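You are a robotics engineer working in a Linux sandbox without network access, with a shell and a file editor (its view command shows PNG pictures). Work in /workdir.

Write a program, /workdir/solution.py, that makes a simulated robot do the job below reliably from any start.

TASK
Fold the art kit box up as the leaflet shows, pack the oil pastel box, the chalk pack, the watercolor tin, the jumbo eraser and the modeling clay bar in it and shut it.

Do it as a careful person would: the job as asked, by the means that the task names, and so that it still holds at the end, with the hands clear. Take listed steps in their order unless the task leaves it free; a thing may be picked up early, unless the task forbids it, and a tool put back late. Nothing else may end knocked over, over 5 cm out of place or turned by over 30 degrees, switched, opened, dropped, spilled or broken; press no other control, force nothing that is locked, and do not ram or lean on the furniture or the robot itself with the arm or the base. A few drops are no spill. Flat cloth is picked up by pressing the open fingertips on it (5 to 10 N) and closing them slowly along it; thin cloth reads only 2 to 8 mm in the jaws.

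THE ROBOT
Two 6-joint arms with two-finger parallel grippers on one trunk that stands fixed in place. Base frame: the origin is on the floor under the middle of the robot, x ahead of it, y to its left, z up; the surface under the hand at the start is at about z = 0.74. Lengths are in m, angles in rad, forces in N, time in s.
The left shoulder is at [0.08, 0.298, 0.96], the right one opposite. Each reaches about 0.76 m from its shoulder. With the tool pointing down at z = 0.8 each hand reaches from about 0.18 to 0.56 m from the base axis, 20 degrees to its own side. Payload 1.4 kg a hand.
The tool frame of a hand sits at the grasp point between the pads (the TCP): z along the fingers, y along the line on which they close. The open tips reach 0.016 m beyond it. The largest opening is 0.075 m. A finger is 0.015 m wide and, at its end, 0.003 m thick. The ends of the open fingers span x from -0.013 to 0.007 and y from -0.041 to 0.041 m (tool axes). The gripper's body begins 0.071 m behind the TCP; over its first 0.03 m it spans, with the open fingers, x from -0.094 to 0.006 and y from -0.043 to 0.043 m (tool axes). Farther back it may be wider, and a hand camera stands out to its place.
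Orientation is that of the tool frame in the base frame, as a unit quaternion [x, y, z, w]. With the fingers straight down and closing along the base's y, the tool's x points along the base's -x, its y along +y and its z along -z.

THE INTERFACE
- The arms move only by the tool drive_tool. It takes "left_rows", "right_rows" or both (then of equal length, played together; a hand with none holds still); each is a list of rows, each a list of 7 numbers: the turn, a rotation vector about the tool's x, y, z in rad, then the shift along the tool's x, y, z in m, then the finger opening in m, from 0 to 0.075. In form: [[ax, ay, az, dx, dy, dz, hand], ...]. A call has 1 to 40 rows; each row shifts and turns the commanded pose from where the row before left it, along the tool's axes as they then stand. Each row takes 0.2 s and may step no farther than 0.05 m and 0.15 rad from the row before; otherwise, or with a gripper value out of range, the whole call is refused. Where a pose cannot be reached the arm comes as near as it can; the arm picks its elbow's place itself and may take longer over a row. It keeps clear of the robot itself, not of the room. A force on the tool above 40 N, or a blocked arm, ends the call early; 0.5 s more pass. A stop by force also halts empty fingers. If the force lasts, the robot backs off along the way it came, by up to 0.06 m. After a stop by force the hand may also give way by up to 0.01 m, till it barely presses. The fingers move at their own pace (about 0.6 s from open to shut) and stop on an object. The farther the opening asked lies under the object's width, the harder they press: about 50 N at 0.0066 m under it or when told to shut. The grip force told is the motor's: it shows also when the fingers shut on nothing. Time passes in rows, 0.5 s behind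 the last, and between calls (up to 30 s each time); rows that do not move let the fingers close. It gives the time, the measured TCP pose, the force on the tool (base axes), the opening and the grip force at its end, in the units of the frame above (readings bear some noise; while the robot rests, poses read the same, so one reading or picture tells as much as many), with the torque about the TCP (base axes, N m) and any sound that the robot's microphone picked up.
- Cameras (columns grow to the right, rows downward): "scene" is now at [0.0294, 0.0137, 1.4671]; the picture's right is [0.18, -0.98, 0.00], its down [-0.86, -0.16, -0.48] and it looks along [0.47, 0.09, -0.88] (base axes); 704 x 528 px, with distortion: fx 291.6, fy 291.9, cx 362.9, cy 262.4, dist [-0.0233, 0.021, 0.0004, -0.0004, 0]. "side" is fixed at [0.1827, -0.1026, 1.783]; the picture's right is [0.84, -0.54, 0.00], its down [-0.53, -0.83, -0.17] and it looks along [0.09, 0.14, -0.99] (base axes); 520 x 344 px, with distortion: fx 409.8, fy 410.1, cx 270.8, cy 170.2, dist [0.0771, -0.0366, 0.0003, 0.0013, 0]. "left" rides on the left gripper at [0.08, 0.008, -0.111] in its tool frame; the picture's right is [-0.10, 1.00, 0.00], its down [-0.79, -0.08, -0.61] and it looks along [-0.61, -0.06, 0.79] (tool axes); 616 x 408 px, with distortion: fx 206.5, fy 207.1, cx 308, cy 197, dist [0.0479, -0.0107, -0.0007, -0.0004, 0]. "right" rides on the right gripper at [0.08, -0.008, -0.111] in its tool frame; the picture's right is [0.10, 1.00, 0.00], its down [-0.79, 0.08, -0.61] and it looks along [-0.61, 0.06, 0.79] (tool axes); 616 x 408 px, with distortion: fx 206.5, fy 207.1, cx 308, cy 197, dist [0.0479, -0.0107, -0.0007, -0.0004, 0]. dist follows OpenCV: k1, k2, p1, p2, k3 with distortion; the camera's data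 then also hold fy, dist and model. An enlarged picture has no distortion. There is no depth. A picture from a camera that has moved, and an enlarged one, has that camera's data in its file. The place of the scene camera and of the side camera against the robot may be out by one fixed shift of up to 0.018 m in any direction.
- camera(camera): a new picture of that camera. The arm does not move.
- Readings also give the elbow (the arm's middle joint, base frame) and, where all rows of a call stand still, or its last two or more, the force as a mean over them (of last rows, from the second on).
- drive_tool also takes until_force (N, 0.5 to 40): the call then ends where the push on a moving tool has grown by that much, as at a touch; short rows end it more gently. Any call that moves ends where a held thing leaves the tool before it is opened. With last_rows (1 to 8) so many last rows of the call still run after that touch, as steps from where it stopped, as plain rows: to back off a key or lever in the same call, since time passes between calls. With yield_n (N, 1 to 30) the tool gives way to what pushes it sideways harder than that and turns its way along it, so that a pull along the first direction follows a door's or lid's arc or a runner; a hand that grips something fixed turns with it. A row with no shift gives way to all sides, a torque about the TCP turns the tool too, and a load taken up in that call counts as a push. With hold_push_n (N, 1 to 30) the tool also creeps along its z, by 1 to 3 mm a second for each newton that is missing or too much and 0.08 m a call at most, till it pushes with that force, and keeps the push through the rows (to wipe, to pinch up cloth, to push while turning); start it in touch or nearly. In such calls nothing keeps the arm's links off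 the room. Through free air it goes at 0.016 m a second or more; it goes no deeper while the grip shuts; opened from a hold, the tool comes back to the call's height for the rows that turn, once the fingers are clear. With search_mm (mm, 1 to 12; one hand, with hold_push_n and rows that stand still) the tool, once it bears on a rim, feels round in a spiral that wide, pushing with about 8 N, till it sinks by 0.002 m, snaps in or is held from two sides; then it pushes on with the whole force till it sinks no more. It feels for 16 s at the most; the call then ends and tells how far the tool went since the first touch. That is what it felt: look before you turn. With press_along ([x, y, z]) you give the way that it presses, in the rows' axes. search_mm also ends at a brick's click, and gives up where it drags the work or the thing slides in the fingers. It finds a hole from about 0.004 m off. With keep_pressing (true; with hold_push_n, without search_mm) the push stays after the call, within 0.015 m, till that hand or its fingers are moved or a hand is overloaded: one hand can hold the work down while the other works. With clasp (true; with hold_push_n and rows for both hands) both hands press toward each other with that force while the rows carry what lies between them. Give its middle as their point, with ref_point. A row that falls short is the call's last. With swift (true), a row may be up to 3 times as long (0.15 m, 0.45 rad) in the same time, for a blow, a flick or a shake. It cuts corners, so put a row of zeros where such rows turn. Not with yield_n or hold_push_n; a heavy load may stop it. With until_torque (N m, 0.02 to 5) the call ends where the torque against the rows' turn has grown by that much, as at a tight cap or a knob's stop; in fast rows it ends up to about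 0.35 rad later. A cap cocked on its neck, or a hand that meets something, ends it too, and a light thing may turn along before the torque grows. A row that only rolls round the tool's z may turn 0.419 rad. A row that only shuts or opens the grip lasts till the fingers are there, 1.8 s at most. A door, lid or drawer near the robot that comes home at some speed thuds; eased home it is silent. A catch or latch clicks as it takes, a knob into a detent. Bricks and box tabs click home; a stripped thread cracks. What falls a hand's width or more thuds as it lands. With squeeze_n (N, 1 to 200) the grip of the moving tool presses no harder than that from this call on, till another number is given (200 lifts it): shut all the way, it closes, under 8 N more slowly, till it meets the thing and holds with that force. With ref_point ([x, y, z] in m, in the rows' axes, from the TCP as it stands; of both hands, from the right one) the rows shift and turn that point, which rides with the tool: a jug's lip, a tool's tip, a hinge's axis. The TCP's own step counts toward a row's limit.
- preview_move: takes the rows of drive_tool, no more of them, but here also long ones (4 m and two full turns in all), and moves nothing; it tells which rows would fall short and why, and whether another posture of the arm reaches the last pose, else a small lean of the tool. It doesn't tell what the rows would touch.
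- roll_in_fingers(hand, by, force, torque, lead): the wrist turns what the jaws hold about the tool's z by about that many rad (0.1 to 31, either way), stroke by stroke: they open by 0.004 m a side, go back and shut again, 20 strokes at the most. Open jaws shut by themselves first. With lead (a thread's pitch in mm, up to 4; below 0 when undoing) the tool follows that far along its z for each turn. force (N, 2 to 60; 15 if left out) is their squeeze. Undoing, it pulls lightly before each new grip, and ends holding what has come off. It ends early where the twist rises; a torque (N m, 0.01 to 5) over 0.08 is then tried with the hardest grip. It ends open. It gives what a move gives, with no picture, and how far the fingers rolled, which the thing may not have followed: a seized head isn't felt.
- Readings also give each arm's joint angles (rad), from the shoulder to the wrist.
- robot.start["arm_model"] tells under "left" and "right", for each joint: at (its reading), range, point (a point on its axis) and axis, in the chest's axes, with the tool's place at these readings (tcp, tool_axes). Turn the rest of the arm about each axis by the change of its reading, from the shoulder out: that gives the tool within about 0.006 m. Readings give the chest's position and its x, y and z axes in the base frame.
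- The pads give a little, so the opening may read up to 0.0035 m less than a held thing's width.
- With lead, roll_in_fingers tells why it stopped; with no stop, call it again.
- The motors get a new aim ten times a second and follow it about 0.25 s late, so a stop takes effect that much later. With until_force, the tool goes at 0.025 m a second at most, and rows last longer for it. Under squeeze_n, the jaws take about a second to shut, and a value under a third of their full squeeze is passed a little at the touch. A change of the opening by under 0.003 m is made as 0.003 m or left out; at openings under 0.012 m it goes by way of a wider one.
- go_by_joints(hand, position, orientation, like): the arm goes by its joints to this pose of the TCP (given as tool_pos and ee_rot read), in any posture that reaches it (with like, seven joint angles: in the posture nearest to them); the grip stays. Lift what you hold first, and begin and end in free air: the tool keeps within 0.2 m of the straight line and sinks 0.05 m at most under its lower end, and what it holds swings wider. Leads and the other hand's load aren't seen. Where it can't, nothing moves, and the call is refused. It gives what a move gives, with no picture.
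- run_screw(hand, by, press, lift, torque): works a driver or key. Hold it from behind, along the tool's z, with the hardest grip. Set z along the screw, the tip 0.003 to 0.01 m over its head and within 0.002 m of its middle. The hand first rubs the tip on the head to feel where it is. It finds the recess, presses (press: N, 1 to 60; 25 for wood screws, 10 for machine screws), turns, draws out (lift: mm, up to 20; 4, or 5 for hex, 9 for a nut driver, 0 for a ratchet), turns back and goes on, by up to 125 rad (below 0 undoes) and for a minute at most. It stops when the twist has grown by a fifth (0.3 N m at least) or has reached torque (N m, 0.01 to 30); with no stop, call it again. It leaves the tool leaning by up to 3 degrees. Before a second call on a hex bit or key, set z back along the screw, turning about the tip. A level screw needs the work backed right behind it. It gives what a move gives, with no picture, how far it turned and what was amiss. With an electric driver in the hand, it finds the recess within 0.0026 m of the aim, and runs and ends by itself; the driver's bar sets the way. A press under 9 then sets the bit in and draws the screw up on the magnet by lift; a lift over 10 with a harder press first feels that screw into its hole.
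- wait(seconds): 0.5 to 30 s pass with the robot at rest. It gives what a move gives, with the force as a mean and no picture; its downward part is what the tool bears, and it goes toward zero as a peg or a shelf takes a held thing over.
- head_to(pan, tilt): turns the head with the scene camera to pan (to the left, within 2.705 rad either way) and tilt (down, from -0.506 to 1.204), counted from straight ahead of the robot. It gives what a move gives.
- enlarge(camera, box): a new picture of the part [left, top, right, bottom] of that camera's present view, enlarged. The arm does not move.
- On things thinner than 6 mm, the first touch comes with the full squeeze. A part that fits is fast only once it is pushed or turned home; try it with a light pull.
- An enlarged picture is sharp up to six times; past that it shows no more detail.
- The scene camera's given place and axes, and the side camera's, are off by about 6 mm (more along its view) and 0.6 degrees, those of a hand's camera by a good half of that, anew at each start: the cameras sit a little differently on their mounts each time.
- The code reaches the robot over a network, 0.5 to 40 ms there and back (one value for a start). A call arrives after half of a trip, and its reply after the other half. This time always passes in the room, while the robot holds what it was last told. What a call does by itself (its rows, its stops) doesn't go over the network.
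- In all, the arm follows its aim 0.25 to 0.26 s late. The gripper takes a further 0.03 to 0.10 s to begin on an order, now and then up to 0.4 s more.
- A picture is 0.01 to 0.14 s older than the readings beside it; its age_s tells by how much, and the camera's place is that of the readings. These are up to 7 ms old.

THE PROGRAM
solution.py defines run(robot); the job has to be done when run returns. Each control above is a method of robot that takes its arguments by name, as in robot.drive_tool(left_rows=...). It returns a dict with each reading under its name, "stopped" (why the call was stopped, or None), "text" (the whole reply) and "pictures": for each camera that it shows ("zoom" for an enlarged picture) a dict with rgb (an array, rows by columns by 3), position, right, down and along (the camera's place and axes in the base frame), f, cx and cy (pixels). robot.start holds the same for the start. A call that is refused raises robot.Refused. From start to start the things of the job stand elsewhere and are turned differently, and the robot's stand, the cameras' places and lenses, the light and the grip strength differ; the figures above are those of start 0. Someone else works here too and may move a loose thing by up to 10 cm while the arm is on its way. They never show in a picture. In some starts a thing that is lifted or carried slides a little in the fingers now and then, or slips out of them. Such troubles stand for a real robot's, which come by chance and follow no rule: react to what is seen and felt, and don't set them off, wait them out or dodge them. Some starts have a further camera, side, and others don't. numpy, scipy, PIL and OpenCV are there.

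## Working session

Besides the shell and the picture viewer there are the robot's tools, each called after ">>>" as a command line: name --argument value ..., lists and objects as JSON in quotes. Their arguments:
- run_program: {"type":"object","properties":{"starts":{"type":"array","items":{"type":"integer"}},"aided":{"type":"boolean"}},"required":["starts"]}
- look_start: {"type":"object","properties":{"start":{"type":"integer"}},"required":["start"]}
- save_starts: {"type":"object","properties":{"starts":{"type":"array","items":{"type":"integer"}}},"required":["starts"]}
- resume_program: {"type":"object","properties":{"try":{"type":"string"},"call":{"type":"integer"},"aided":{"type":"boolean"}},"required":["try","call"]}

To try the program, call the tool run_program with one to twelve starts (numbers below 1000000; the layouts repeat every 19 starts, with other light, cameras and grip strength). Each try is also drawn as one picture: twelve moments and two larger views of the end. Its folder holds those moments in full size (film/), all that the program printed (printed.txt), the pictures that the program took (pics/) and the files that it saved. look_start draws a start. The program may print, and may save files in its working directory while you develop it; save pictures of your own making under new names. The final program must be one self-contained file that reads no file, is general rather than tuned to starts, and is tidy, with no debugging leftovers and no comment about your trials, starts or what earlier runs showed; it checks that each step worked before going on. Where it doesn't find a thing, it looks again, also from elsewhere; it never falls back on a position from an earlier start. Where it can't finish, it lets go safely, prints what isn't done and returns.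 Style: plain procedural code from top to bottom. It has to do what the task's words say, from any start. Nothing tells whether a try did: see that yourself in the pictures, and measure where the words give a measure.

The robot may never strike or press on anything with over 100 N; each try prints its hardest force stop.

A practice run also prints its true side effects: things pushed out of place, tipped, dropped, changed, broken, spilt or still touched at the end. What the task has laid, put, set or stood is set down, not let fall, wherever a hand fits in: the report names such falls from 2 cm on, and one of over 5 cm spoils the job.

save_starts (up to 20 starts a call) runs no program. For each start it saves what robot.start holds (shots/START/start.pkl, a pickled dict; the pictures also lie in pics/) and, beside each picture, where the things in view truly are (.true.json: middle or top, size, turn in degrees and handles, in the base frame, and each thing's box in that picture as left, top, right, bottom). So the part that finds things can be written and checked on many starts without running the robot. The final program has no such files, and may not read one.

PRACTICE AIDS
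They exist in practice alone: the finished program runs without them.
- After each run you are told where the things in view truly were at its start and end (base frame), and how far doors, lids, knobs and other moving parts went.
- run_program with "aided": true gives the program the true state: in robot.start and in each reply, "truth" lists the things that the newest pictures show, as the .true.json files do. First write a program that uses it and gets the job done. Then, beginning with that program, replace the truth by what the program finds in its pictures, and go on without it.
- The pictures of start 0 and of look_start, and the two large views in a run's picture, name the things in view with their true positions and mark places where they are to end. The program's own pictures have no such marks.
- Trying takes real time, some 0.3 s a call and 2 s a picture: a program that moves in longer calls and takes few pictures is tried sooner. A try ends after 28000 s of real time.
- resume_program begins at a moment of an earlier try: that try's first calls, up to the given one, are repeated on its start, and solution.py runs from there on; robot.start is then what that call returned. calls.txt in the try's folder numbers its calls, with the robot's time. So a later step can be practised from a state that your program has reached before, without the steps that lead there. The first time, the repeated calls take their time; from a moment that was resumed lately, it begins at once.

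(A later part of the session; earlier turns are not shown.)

```bash
cd /workdir; wc -l src/*.py; cat src/a_arm.py src/b_box.py src/c_move.py
```

```text
   172 src/a_arm.py
    97 src/b_box.py
   336 src/c_move.py
   381 src/d_see.py
   438 src/e_fold.py
   262 src/f_pack.py
    81 src/g_main.py
     5 src/x1.py
    14 src/x10.py
     3 src/x11.py
    23 src/x12.py
     9 src/x13.py
     8 src/x14.py
     5 src/x2.py
    32 src/x3.py
    36 src/x4.py
    12 src/x5.py
     5 src/x6.py
    33 src/x7.py
     6 src/x8.py
    16 src/x9.py
   118 src/z_dev.py
  2092 total
import re
from contextlib import suppress

import cv2
import numpy as np
from scipy.ndimage import gaussian_filter, label, map_coordinates, maximum_filter, median_filter
from scipy.spatial import cKDTree
from scipy.spatial.distance import cdist
from scipy.spatial.transform import Rotation

# ---------------------------------------------------------------- the arms

HANDS = ('left', 'right')
OTHER = {'left': 'right', 'right': 'left'}
SIGN = {'left': np.array([-1, 1, 1, 1, -1, -1.]), 'right': np.ones(6)}
ROOT = {'left': np.array([0.06, 0.3, 0.96]), 'right': np.array([0.06, -0.3, 0.96])}
LOW = np.array([-2.583, -1.536, 0.035, -1.536, 0.035, -2.059])
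HIGH = np.array([3.019, 2.059, 3.054, 1.536, 3.107, 2.059])
WRIST_TO_TCP = np.array([0.044, 0, 0.1663])
STIFFNESS = np.array([80, 80, 80, 10, 10.5, 10])            # of the joints' drives, N m / rad
FLEX = np.radians([0.05, 0.05, 0.06, 0.4, 0.4, 0.4])        # give beyond the encoders, rad / N m
SAG = np.radians([0, 0.1, 0.1, 0.5, 0, 0])                  # the same under the arm's own weight
LAG = np.radians([0.32, 0.8, 0.55, 0.45, 0.45, 0.42])       # by which friction holds a joint back
TIP = np.array([0.001, 0, 0.016])                           # end of the shut fingers, tool axes
TABLE = 0.74
U, V, Z = np.eye(3)

# Balls that fill an arm: link (0 tool, 1 wrist, 2 forearm, 3 upper arm), middle and radius in mm, and
# 1 if there is a mirrored twin, 2 if both ride on the fingers.
BALLS = np.array([
    (0, 4, 4, 14, 5, 2), (0, 3, 2, -15, 6, 2), (0, 6, 6, -35, 9, 2), (0, -33, -1, -32, 11, 2),
    (0, -55, 1, -43, 10, 2), (0, -77, 4, -54, 8, 2), (0, -68, 47, -70, 8, 1), (0, -22, 48, -69, 7, 1),
    (0, -99, 7, -65, 6, 2), (0, 8, 19, -59, 5, 2), (0, -91, 44, -70, 7, 1), (0, -45, 51, -70, 10, 1),
    (0, 0, 46, -67, 5, 1), (0, -44, 0, -100, 26, 0), (0, -46, 0, -159, 36, 0), (0, 92, 0, -122, 17, 0),
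    (0, 52, 0, -113, 15, 0), (1, -2, 0, 14, 53, 0), (1, 14, 0, 68, 29, 0), (1, -74, 0, 85, 30, 0),
    (1, -68, 0, 53, 36, 0), (1, -84, 19, 79, 18, 1), (1, -40, 17, 99, 18, 1), (1, -39, 14, 23, 22, 1),
    (2, -68, 18, 228, 35, 1), (2, -58, 0, 180, 40, 0), (2, -60, 0, 120, 37, 0), (2, -58, 0, 60, 40, 0),
    (2, -40, 0, 5, 48, 0), (2, -2, 0, 6, 70, 0), (3, 0, 0, 170, 62, 0), (3, 0, 0, 110, 58, 0),
    (3, 0, 0, 55, 55, 0), (3, 0, 0, 0, 55, 0)], float)
MIRROR = np.r_[np.ones(len(BALLS)), -np.ones((BALLS[:, 5] > 0).sum())]
BALLS = np.r_[BALLS, BALLS[BALLS[:, 5] > 0]]
RADII = BALLS[:, 4] / 1000


def turn(axis, angle):
    """Rotation matrices about a coordinate axis (0, 1 or 2)."""
    c, s = np.cos(angle), np.sin(angle)
    i, j = (axis + 1) % 3, (axis + 2) % 3
    R = np.zeros(np.shape(angle) + (3, 3))
    R[..., axis, axis] = 1
    R[..., i, i] = R[..., j, j] = c
    R[..., i, j], R[..., j, i] = -s, s
    return R


def pose(R, p):
    T = np.zeros(np.broadcast_shapes(np.shape(R)[:-2], np.shape(p)[:-1]) + (4, 4))
    T[..., :3, :3], T[..., :3, 3], T[..., 3, 3] = R, p, 1
    return T


def carry(T, p):
    """Points p, given in the frame T, in the frame that T is given in."""
    return (T[..., :3, :3] @ np.asarray(p, float)[..., None])[..., 0] + T[..., :3, 3]


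def unit(v):
    return np.asarray(v, float) / np.linalg.norm(v, axis=-1, keepdims=True)


def swing(degrees, start, toward=Z):
    """The direction `start`, turned by so many degrees toward another, square to it."""
    a = np.radians(degrees)
    return np.cos(a) * np.asarray(start, float) + np.sin(a) * np.asarray(toward, float)


def heading(degrees):
    return swing(degrees, U, V)


def axes(z, x):
    """Tool axes with the fingers along z and x as near to the given one as can be."""
    z = unit(z)
    y = unit(np.cross(z, x))
    return np.stack([np.cross(y, z), y, np.broadcast_to(z, y.shape)], -1)


def chain(hand, q):
    """For joint angles q: a point on each joint's axis, the axes, and the tool's pose."""
    a = q * SIGN[hand]
    R1 = turn(2, a[..., 0])
    R2 = R1 @ turn(1, a[..., 1])
    R3 = R2 @ turn(1, a[..., 2])
    R4 = R3 @ turn(1, a[..., 3])
    R5 = R4 @ turn(0, SIGN[hand][4] * (q[..., 4] - np.pi / 2))
    R6 = R5 @ turn(2, a[..., 5])
    shoulder = ROOT[hand] + R1 @ [0.02, 0, 0]
    elbow = shoulder + R2 @ [0, 0, 0.264]
    bend = elbow + R3 @ [-0.06, 0, 0.245]
    wrist = bend + R4 @ [0, 0, 0.074]
    points = np.stack([ROOT[hand] + 0 * wrist, shoulder, elbow, bend, wrist, wrist], -2)
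    lines = np.stack([R1[..., 2], R1[..., 1], R1[..., 1], R1[..., 1], R4[..., 0], R5[..., 2]], -2)
    return points, lines * SIGN[hand][:, None], pose(R6, wrist + R6 @ WRIST_TO_TCP)


def tool_at(hand, q):
    return chain(hand, q)[2]


def joints_for(hand, T):
    """Joint angles, elbow up, for tool poses T; the arm is straight where it cannot reach."""
    R = T[..., :3, :3]
    w = T[..., :3, 3] - R @ WRIST_TO_TCP - ROOT[hand]
    yaw = np.arctan2(w[..., 1], w[..., 0])
    M = turn(2, -yaw) @ R
    pitch = np.arctan2(M[..., 0, 2], M[..., 2, 2]) % (2 * np.pi)
    r = np.hypot(w[..., 0], w[..., 1]) - 0.02 - 0.074 * np.sin(pitch)
    z = w[..., 2] - 0.074 * np.cos(pitch)
    upper, fore = 0.264, np.hypot(0.245, 0.06)
    b = np.arccos(np.clip((r * r + z * z - upper ** 2 - fore ** 2) / (2 * upper * fore), -1, 1))
    q2 = np.arctan2(r, z) - np.arctan2(fore * np.sin(b), upper + fore * np.cos(b))
    q3 = b + np.arctan2(0.06, 0.245)
    q = np.stack([yaw, q2, q3, pitch - q2 - q3, -np.arcsin(np.clip(M[..., 1, 2], -1, 1)),
                  np.arctan2(M[..., 1, 0], M[..., 1, 1])], -1)
    return q * SIGN[hand] + [0, 0, 0, 0, np.pi / 2, 0]


def margin(q):
    """How far (rad) the joints are from their limits and from a straight arm."""
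    return np.minimum(np.minimum(q - LOW, HIGH - q).min(-1), (q[..., 2] - 0.39) / 2)


def weight_torques(hand, q):
    points, lines, T = chain(hand, q)
    middles = np.stack([(points[..., k, :] + points[..., k + 1, :]) / 2 for k in (1, 2, 3, 4)]
                       + [carry(T, [-0.044, 0, -0.09])], -2)
    masses = np.array([1.24, 0.85, 0.46, 0.35, 0.65]) * (np.arange(6)[:, None] <= np.arange(1, 6))
    moments = np.cross(middles[..., None, :, :] - points[..., None, :], -9.81 * Z)
    return np.einsum('jk,...jki,...ji->...j', masses, moments, lines)


def push_torques(hand, q, at, load):
    """Joint torques for a force at the tool point `at` and a moment (six numbers)."""
    points, lines, T = chain(hand, q)
    arms = np.cross(lines, carry(T, at)[..., None, :] - points)
    return (np.concatenate([arms, lines], -1) * load[..., None, :]).sum(-1)


def balls(hand, q, opening):
    """Middles of the balls that fill the arm."""
    points, _, T = chain(hand, q)
    R1, pitch = turn(2, SIGN[hand][0] * q[..., 0]), np.cumsum(q[..., 1:4], -1)
    links = np.stack([T] + [pose(R1 @ turn(1, pitch[..., k - 1]), points[..., k, :]) for k in (3, 2, 1)], -3)
    c = np.broadcast_to(BALLS[:, 1:4] / 1000, q.shape[:-1] + (len(BALLS), 3)).copy()
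    c[..., 1] = (c[..., 1] + (BALLS[:, 5] == 2) * np.asarray(opening)[..., None] / 2) * MIRROR
    return carry(links[..., BALLS[:, 0].astype(int), :, :], c)


def trunk_gap(c):
    """Room between an arm's balls and the robot's own stand, and between its hand and its upper arm."""
    dx, dz = c[..., 0] - 0.172, c[..., 2] - 0.872
    stand = np.where((dx > 0) & (dz > 0), np.hypot(dx, dz), np.maximum(dx, dz))
    hand, upper = BALLS[:, 0] < 2, BALLS[:, 0] == 3
    folded = np.linalg.norm(c[..., hand, None, :] - c[..., None, upper, :], axis=-1).min(-1) - 0.04
    return np.minimum((stand - RADII)[..., ~upper].min(-1), (folded - RADII[hand]).min(-1))


def arm_gap(a, b):
    """Room between each arm posture in a and all of the other arm's postures in b."""
    d = cdist(a.reshape(-1, 3), b.reshape(-1, 3)) - np.tile(RADII, len(b))
    return (d.min(1).reshape(len(a), -1) - RADII).min(1) + 0.008


# ---------------------------------------------------------------- the box
# Box frame: origin under the middle of the floor, u along the front wall and away from the robot,
# v toward the front wall, z up. Lengths in this frame are in mm.

CARD = 3.0
SIDE_U, FRONT_V, EAR_V, WALL = 111.2, 91.6, 88.2, 53.1


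def mirrored(half):
    return half + [(-u, v) for u, v in half[::-1]]


def blank():
    """Panels of the flat blank: name -> (parent, point on the crease, way out from it, outline)."""
    panels = {
        'floor': (None, (0, 0), U, mirrored([(111.2, -91.6), (111.2, 91.6)])),
        'front': ('floor', (0, 91.6), V, mirrored([(112, 91.6), (112, 144.7)])),
        'top': ('front', (0, 144.7), V, mirrored([(108.5, 144.7), (108.5, 151.1)])),
        'inner': ('top', (0, 151.1), V, mirrored([(108.3, 151.1), (105.5, 201.3), (78, 201.3), (76.5, 204.3),
                                                  (45.5, 204.3), (44, 201.3)])),
        'back': ('floor', (0, -91.6), -V, mirrored([(111, -144.8), (111, -91.6)])),
        'lid': ('back', (0, -144.8), -V, mirrored([(107, -317.5), (107, -144.8)])),
        'flap': ('lid', (0, -317.5), -V, mirrored([(90.3, -361.7), (102, -317.5)]))}
    for side, s in (('far', 1), ('near', -1)):
        wall = [(111.2, -88.2), (163.8, -88.2), (163.8, 88.2), (111.2, 88.2)]
        wing = [(107, -310), (151.5, -293), (151.5, -200), (139, -177), (127, -161), (117, -154), (107, -151)]
        ear = [(114.5, 88.2), (162.3, 88.2), (162.3, 127), (152, 147.5), (114.5, 147.5)]
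        panels[side] = ('floor', (s * 111.2, 0), s * U, [(s * u, v) for u, v in wall])
        panels[side + ' wing'] = ('lid', (s * 107, 0), s * U, [(s * u, v) for u, v in wing])
        for end, e in (('front', 1), ('back', -1)):
            panels[f'{side} {end}'] = (side, (0, e * 88.2), e * V, [(s * u, e * v) for u, v in ear])
    return panels


PANELS = blank()


def panel_frames(angles):
    """For crease angles in degrees: where each panel has gone from the flat blank, in the box frame."""
    frames = {}
    for name, (parent, point, out, _) in PANELS.items():
        R = turn(int(out[0] != 0), np.radians(angles.get(name, 0)) * (out[1] - out[0]))
        hinge = np.array([*point, CARD / 2])
        frames[name] = frames[parent] @ pose(R, hinge - R @ hinge) if parent else np.eye(4)
    return frames


def inside(outline, points):
    a = np.array(outline, float)
    b = np.roll(a, -1, 0)
    u, v = points[..., :1], points[..., 1:2]
    spans = (a[:, 1] > v) != (b[:, 1] > v)
    cut = a[:, 0] + (v - a[:, 1]) * (b[:, 0] - a[:, 0]) / (b[:, 1] - a[:, 1] + 1e-9)
    return (spans & (u < cut)).sum(-1) % 2 == 1


def panel_points(name, step=8):
    a = np.array(PANELS[name][3], float)
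    grid = np.mgrid[a[:, 0].min() + 1:a[:, 0].max():step, a[:, 1].min() + 1:a[:, 1].max():step].reshape(2, -1).T
    rim = [np.linspace(p, q, int(np.linalg.norm(q - p) / step) + 2) for p, q in zip(a, np.roll(a, -1, 0))]
    flat = np.concatenate([grid[inside(a, grid)], *rim])
    return np.c_[flat, np.full(len(flat), CARD / 2)]


PANEL_POINTS = {name: panel_points(name) for name in PANELS}



def blank_map():
    """Which panel covers each square millimetre of the flat blank, or -1."""
    grid = np.mgrid[-400:400, -400:400].transpose(1, 2, 0) + 0.5
    return np.max([np.where(inside(panel[3], grid), k, -1) for k, panel in enumerate(PANELS.values())], 0)


BLANK_MAP = blank_map()


def panel_at(points):
    cell = np.clip(points[..., :2] + 400, 0, 799).astype(int)
    return BLANK_MAP[cell[..., 0], cell[..., 1]]


def rim_points(step=5):
    """Points on the panels' outlines: place, outward direction, panel, and the panel beyond (-1 at a cut edge)."""
    rows = []
    for k, (_, _, _, outline) in enumerate(PANELS.values()):
        a = np.array(outline, float)
        for p, q in zip(a, np.roll(a, -1, 0)):
            count, out = int(np.linalg.norm(q - p) / step), unit([q[1] - p[1], p[0] - q[0]])
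            out = -out if inside(a, (p + q) / 2 + out) else out
            rows += [(*(p + (i + 0.5) / count * (q - p)), CARD / 2, *out, 0, k) for i in range(count)]
    rows = np.array(rows)
    return rows[:, :3], rows[:, 3:6], rows[:, 6].astype(int), panel_at(rows[:, :3] + 1.2 * rows[:, 3:6])


RIM, RIM_OUT, RIM_PANEL, RIM_BEYOND = rim_points()

# ---------------------------------------------------------------- moving
# A stop on a hand's way is a dict: the tool's true pose T, the opening w, and the force f that
# the tool point `at` is to exert there. The soft joints are told so much beyond it as that takes.

class Trouble(Exception):
    """A step did not go as it should."""


class NoPosture(Trouble):
    """The arms cannot get there."""


S = {}      # what is known: the robot, its last readings and commands, the box, the calibration


def stop(point, R, w=0, force=(0, 0, 0), finger=0, other=(0, 0, 0)):
    """The fingertip at a point (box frame); finger: +1 or -1 for the pad of one finger, 0 for the middle.
    `other` is the force that the other finger exerts."""
    at = TIP + finger * w / 2000 * V
    T = pose(R, np.asarray(point, float) / 1000 - R @ at)
    load = np.array([np.add(force, other), np.cross(-finger * w / 1000 * R[:, 1], other)])
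    return dict(T=S['box'] @ T, w=w / 1000, f=(load @ S['box'][:3, :3].T).ravel(), at=at)


def stacked(path):
    return {k: np.array([p[k] for p in path]) for k in ('T', 'w', 'f', 'at')}


def joint_error(hand, q):
    """By how much the joints truly stand beyond their readings."""
    return S['offset'][hand] + S['sag'][hand] * weight_torques(hand, q)


def joints_told(hand, p):
    q = joints_for(hand, p['T'])
    return q - joint_error(hand, q) + push_torques(hand, q, p['at'], p['f']) * (1 / STIFFNESS + FLEX)


def read_pose(hand):
    r = S['reading']
    return pose(Rotation.from_quat(r[hand + '_ee_rot']).as_matrix(), r[hand + '_tool_pos'])


def joints_under_load(hand):
    """The joints' readings, less what they give under the push of the tool."""
    q = joints_for(hand, read_pose(hand))
    return q - FLEX * STIFFNESS * (joints_for(hand, S['told'][hand]) - q - LAG * S['slip'][hand])


def true_pose(hand):
    q = joints_under_load(hand)
    return tool_at(hand, q + joint_error(hand, q))


def in_box(points):
    return carry(np.linalg.inv(S['box']), points) * 1000


def in_room(points):
    return carry(S['box'], np.asarray(points, float) / 1000)


def fingertip(hand):
    return in_box(carry(true_pose(hand), S['aim'][hand]['at']))


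def start_from_reading(hand):
    S['told'][hand] = read_pose(hand)
    S['slip'][hand] = np.zeros(6)
    w = S['aim'][hand]['w'] if hand in S['aim'] else min(S['reading'][hand + '_gripper_width'], 0.075)
    S['aim'][hand] = dict(T=true_pose(hand), w=w, f=np.zeros(6), at=TIP)


def call(name, **arguments):
    try:
        reply = getattr(S['robot'], name)(**arguments)
    except S['robot'].Refused as refusal:
        raise Trouble(f'{name} was refused: {refusal}')
    if 'left_tool_pos' in reply:
        S['reading'] = reply
    return reply


def distance(A, B):
    return np.linalg.norm(A[:3, 3] - B[:3, 3]), Rotation.from_matrix(A[:3, :3].T @ B[:3, :3]).magnitude()


def between(A, B, t):
    spin = Rotation.from_matrix(A[:3, :3].T @ B[:3, :3]).as_rotvec()
    return pose(A[:3, :3] @ Rotation.from_rotvec(t * spin).as_matrix(), A[:3, 3] + t * (B[:3, 3] - A[:3, 3]))


def blend(a, b, t):
    p = {k: a[k] + (b[k] - a[k]) * t for k in ('w', 'f', 'at')}
    p['T'] = between(a['T'], b['T'], t)
    p['T'][:3, 3] += (1 - t) * carry(a['T'], a['at']) + t * carry(b['T'], b['at']) - carry(p['T'], p['at'])
    return p


def rows_for(poses, openings, start):
    steps = np.linalg.inv(np.array([start] + poses[:-1])) @ np.array(poses)
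    spins = Rotation.from_matrix(steps[:, :3, :3]).as_rotvec()
    return np.c_[spins, steps[:, :3, 3], np.clip(openings, 0, 0.075)].tolist()


def play(states, holding, options):
    """Drive through these states (hand -> told pose, aim, friction) in rows of the allowed size."""
    rows, before = [], S['told']
    for state in states:
        splits = int(max(max(np.array(distance(before[h], state[h][0])) / [0.0495, 0.149]) for h in state)) + 1
        rows += [{h: (between(before[h], told, k / splits), aim, slip) for h, (told, aim, slip) in state.items()}
                 for k in range(1, splits + 1)]
        before = {h: state[h][0] for h in state}
    for first in range(0, len(rows), 40):
        part = rows[first:first + 40]
        arguments = {h + '_rows': rows_for([row[h][0] for row in part], [row[h][1]['w'] for row in part],
                                           S['told'][h]) for h in part[0]}
        answer = S['robot'].preview_move(**arguments)['text']
        if 'fall short' in answer:
            raise Trouble('no way for the arms: ' + answer[:200])
        stopped = call('drive_tool', **arguments, **options)['stopped']
        done = re.search(r'row (\d+)', stopped or '')
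        done = min(int(done[1]), len(part)) if done else len(part)
        for h in part[0]:
            S['told'][h], S['aim'][h], S['slip'][h] = part[done - 1][h]
        if stopped:
            idle = {h: (S['told'][h], S['aim'][h], S['slip'][h]) for h in HANDS}
            for h in HANDS:
                start_from_reading(h)
            if holding or 'left the tool' not in stopped:
                raise Trouble(stopped)
            return play([idle | row for row in rows[first + done:]] or [idle], holding, options)


def go(paths, step=30, rest=0, holding=False, **options):
    """Play the hands' paths (hand -> list of stops) together, so many mm a row at most."""
    aim, slip = ({h: S[k][h] for h in paths} for k in ('aim', 'slip'))
    states = []
    for i in range(max(len(path) for path in paths.values())):
        begin, end = dict(aim), {h: path[min(i, len(path) - 1)] for h, path in paths.items()}
        parts = max(np.ceil(max(np.array([*distance(begin[h]['T'], end[h]['T']),
                                          np.linalg.norm(begin[h]['f'] - end[h]['f'])])
                                / [step / 1000, 0.125, 3])) for h in paths)
        for t in np.arange(1, max(parts, 1) + 1) / max(parts, 1):
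            states.append({})
            for h in paths:
                p = blend(begin[h], end[h], t)
                moved = joints_for(h, p['T']) - joints_for(h, aim[h]['T'])
                aim[h], slip[h] = p, np.clip(slip[h] + moved / 0.002, -1, 1)
                q = joints_told(h, p) + LAG * slip[h]
                if min(margin(q), margin(joints_for(h, p['T']))) < 0.005:
                    raise Trouble(f'the {h} hand cannot reach')
                states[-1][h] = tool_at(h, q), p, slip[h]
    play(states + states[-1:] * rest, holding, options)


def move(hand, *path, **options):
    go({hand: path}, **options)


def raised(p, mm, w=None):
    """The same stop, higher and with no push."""
    return dict(p, T=pose(np.eye(3), mm / 1000 * Z) @ p['T'], f=np.zeros(6), w=p['w'] if w is None else w / 1000)


def parked(hand):
    """Out of the scene camera's way, with the hand's camera on the box."""
    s = 1 if hand == 'left' else -1
    R = axes([0.3, -0.22 * s, -0.8], heading(180 - 30 * s))
    return dict(T=pose(R, [0.33, 0.4 * s - 0.1, TABLE + 0.28]), w=0, f=np.zeros(6), at=TIP)


def aloft(hand, p, height):
    """The stop raised to this height at least, as near to that as the joints allow."""
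    p = raised(p, 1000 * max(height - carry(p['T'], TIP)[2], 0))
    q = np.clip(joints_for(hand, p['T']), LOW + [0.1, 0.1, 0.5, 0.1, 0.1, 0.05], HIGH - [0.1, 0.1, 0.1, 0.1, 0.1, 0.05])
    return dict(p, T=tool_at(hand, q))


def flight(hand, start, goal, height, count):
    """Up to a safe height, across by the joints, and down to the goal."""
    up, over = aloft(hand, start, height), aloft(hand, goal, height)
    q = np.linspace(joints_for(hand, up['T']), joints_for(hand, over['T']), count + 1)[1:]
    return [up] + [aloft(hand, dict(over, T=T), height) for T in tool_at(hand, q)] + [goal]


def least_gap(starts, paths):
    """Least room between the arms while they play these paths together."""
    count, c = max(len(path) for path in paths.values()), {}
    for h in HANDS:
        path = [starts[h]] + paths.get(h, [])
        p = stacked(path + path[-1:] * (count + 1 - len(path)))
        q = joints_told(h, p)
        c[h] = balls(h, np.linspace(q[:-1], q[1:], 4)[1:], np.maximum(p['w'][:-1], p['w'][1:]))
    apart = np.linalg.norm(c['left'][..., None, :] - c['right'][..., None, :, :], axis=-1)
    return (apart - RADII - RADII[:, None]).min() + 0.008


def travel(goals):
    """Take hands (hand -> stop) through free air: together if there is room, else one after the other."""
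    height = in_room([0, 0, max(120, 45 + max(carry(frame, PANEL_POINTS[name])[:, 2].max()
                                              for name, frame in panel_frames(S['angles']).items()))])[2]
    orders = [[goals]]
    for h in goals:
        mine, others = {h: goals[h]}, {k: goals[k] for k in goals if k != h}
        orders += [[mine, others], [{h: parked(h)}, others, mine]]
    rated = []
    for order in orders:
        now, legs, gap = dict(S['aim']), [], 1
        for leg in filter(None, order):
            turns = max(np.abs(joints_for(h, now[h]['T']) - joints_for(h, leg[h]['T'])).max() for h in leg)
            legs.append({h: flight(h, now[h], leg[h], height, int(turns / 0.1) + 1) for h in leg})
            gap = min(gap, least_gap(now, legs[-1]))
            now.update(leg)
        rated.append((min(gap, 0.02) - 0.001 * len(legs), legs))
    for paths in max(rated, key=lambda way: way[0])[1]:
        go(paths, step=45)


def park():
    """Take both hands to their parking places; where the way is barred, straight up and then by the joints."""
    try:
        travel({h: parked(h) for h in HANDS})
    except Trouble:
        for hand in HANDS * 2:
            here, goal = read_pose(hand), parked(hand)['T']
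            if distance(here, goal)[0] > 0.03:
                with suppress(Trouble):
                    lift = np.clip(TABLE + 0.2 - here[2, 3], 0, 0.15) * here[2, :3]
                    call('drive_tool', **{hand + '_rows': [[0, 0, 0, *lift / 6, S['aim'][hand]['w']]] * 6})
                    call('go_by_joints', hand=hand, position=goal[:3, 3].tolist(), like=np.insert(joints_for(hand, goal), 2, 0).tolist(),
                         orientation=Rotation.from_matrix(goal[:3, :3]).as_quat().tolist())
                start_from_reading(hand)
        travel({h: parked(h) for h in HANDS})


def let_go():
    """Take the push off each hand that is down, open it a little and draw it back."""
    for hand in HANDS:
        loose = raised(S['aim'][hand], 0, max(1000 * S['aim'][hand]['w'], S['reading'][hand + '_gripper_width'] * 1000 + 8))
        loose['w'] = min(loose['w'], 0.075)
        if distance(loose['T'], parked(hand)['T'])[0] > 0.03:
            for away in (raised(dict(loose, T=loose['T'] @ pose(np.eye(3), -0.045 * Z)), 10), raised(loose, 30)):
                with suppress(Trouble):
                    move(hand, loose, loose, away, step=15, squeeze_n=200)
                    break


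# ---------------------------------------------------------------- choosing postures

def whim(*shape):
    """Added to the costs of ways and places, so that after a failure another one is tried."""
    return S['failures'] * S['dice'].random(shape)


def leaflet_gap(points):
    """How far these points lie in front of the leaflet, which leans back from its foot, or beside it."""
    x, y, z = np.moveaxis(carry(np.linalg.inv(S['leaflet']), points), -1, 0)
    return np.maximum(0.4 * z - x, np.abs(y) - S['leaflet width'] / 2)


def room_around(c):
    """Room between an arm's balls and the stand or the leaflet."""
    return np.minimum(trunk_gap(c), (leaflet_gap(c) - RADII).min(-1) + 0.01)


def box_cloud(*states, names=PANELS):
    """These panels where they stand off the table, in each set of crease angles, for distance queries."""
    points = [carry(frame, PANEL_POINTS[name]) for angles in states
              for name, frame in panel_frames(angles).items() if name in names]
    points = np.concatenate(points)
    return cKDTree(in_room(np.r_[points[points[:, 2] > 8], [[0, 0, 2000]]]))


def overreach(hand, q):
    """How far the tool is told to go (q[1:]) beyond where it is (q[0]); by too much, the arm counts as blocked."""
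    places = tool_at(hand, q)[..., :3, 3]
    return np.linalg.norm(places[1:] - places[0], axis=-1).max(0)


def holds(hand, spots, force, cloud):
    """Ways to press the shut fingers on one of these spots (u, v, z, cost), the best first."""
    tilts = [-Z] + [swing(t, -Z, heading(a)) for t in (8, 16, 24, 32, 40) for a in range(0, 360, 30)]
    R = np.array([axes(z, heading(a)) for z in tilts for a in range(0, 360, 20)])
    R, spot = np.tile(R, (len(spots), 1, 1)), np.repeat(np.array(spots, float), len(R), 0)
    p = dict(T=S['box'] @ pose(R, spot[:, :3] / 1000 - R @ TIP), f=np.r_[S['box'][:3, :3] @ force, 0, 0, 0], at=TIP)
    q = np.array([joints_for(hand, p['T']), joints_told(hand, p), joints_told(hand, dict(p, f=p['f'] * np.r_[Z, Z]))])
    room, beyond = margin(q).min(0), overreach(hand, q)
    cost = spot[:, 3] + 10 * beyond + 5 * np.maximum(0.25 - room, 0) + whim(len(room)) / 3
    good = np.flatnonzero((room > 0.1) & (beyond < 0.1))
    good = good[np.argsort(cost[good])]
    c = balls(hand, q[:2, good], 0)
    over_table = (c[0, :, :, 2] - RADII)[:, BALLS[:, 3] != 14].min(1) - S['box'][2, 3]
    off_box = (cloud.query(c[0], distance_upper_bound=0.1)[0] - RADII).min(1)
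    free = (np.minimum(room_around(c[0]), trunk_gap(c[1])) > 0.02) & (over_table > 0.015) & (off_box > 0.012)
    return dict(R=R[good[free]], spot=spot[good[free], :3], cost=cost[good[free]], balls=c[:, free])


def reachable(ways):
    """Those of the ways (cost, hand, stops by stage) that the arm can go, the best first, with the arm's balls."""
    rated = []
    for cost, hand, stops in ways:
        p = stacked([p for stage in stops.values() for p in stage])
        q = np.array([joints_for(hand, p['T']), joints_told(hand, p)])
        room = margin(q).min()
        if room > 0.03:
            c = balls(hand, q, p['w'])
            gap = min(room_around(c[0]).min(), trunk_gap(c[1]).min())
            cost += 10 * max(0.15 - room, 0) + 100 * max(0.015 - gap, 0) + 80 * max(overreach(hand, q).max() - 0.095, 0)
            rated += [(cost + whim(), hand, stops, c)] * int(gap > 0.005)
    if not rated:
        raise NoPosture('no posture found')
    return sorted(rated, key=lambda way: way[0])


def choose(ways, spots, force, cloud):
    """Of these ways the best one, with a hold of the other hand that keeps clear."""
    best, options = (np.inf,), {}
    for cost, hand, tag, c in reachable(ways)[:40]:
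        if hand not in options:
            options[hand] = holds(OTHER[hand], spots, force, cloud)
        hold = options[hand]
        for first in range(0, min(len(hold['cost']), 3000), 300):
            part = slice(first, first + 300)
            if cost + hold['cost'][first] > best[0]:
                break
            gap = np.minimum(arm_gap(hold['balls'][0, part], c[0]), arm_gap(hold['balls'][1, part], c[1]))
            total = cost + hold['cost'][part] + 100 * np.maximum(0.022 - gap, 0) + 1e3 * (gap < 0.01)
            k = total.argmin()
            if total[k] < best[0]:
                best = (total[k], hand, tag, hold['spot'][first + k], hold['R'][first + k], gap[k])
    if best[0] > 1e3:
        raise NoPosture('no posture found')
    return best
```

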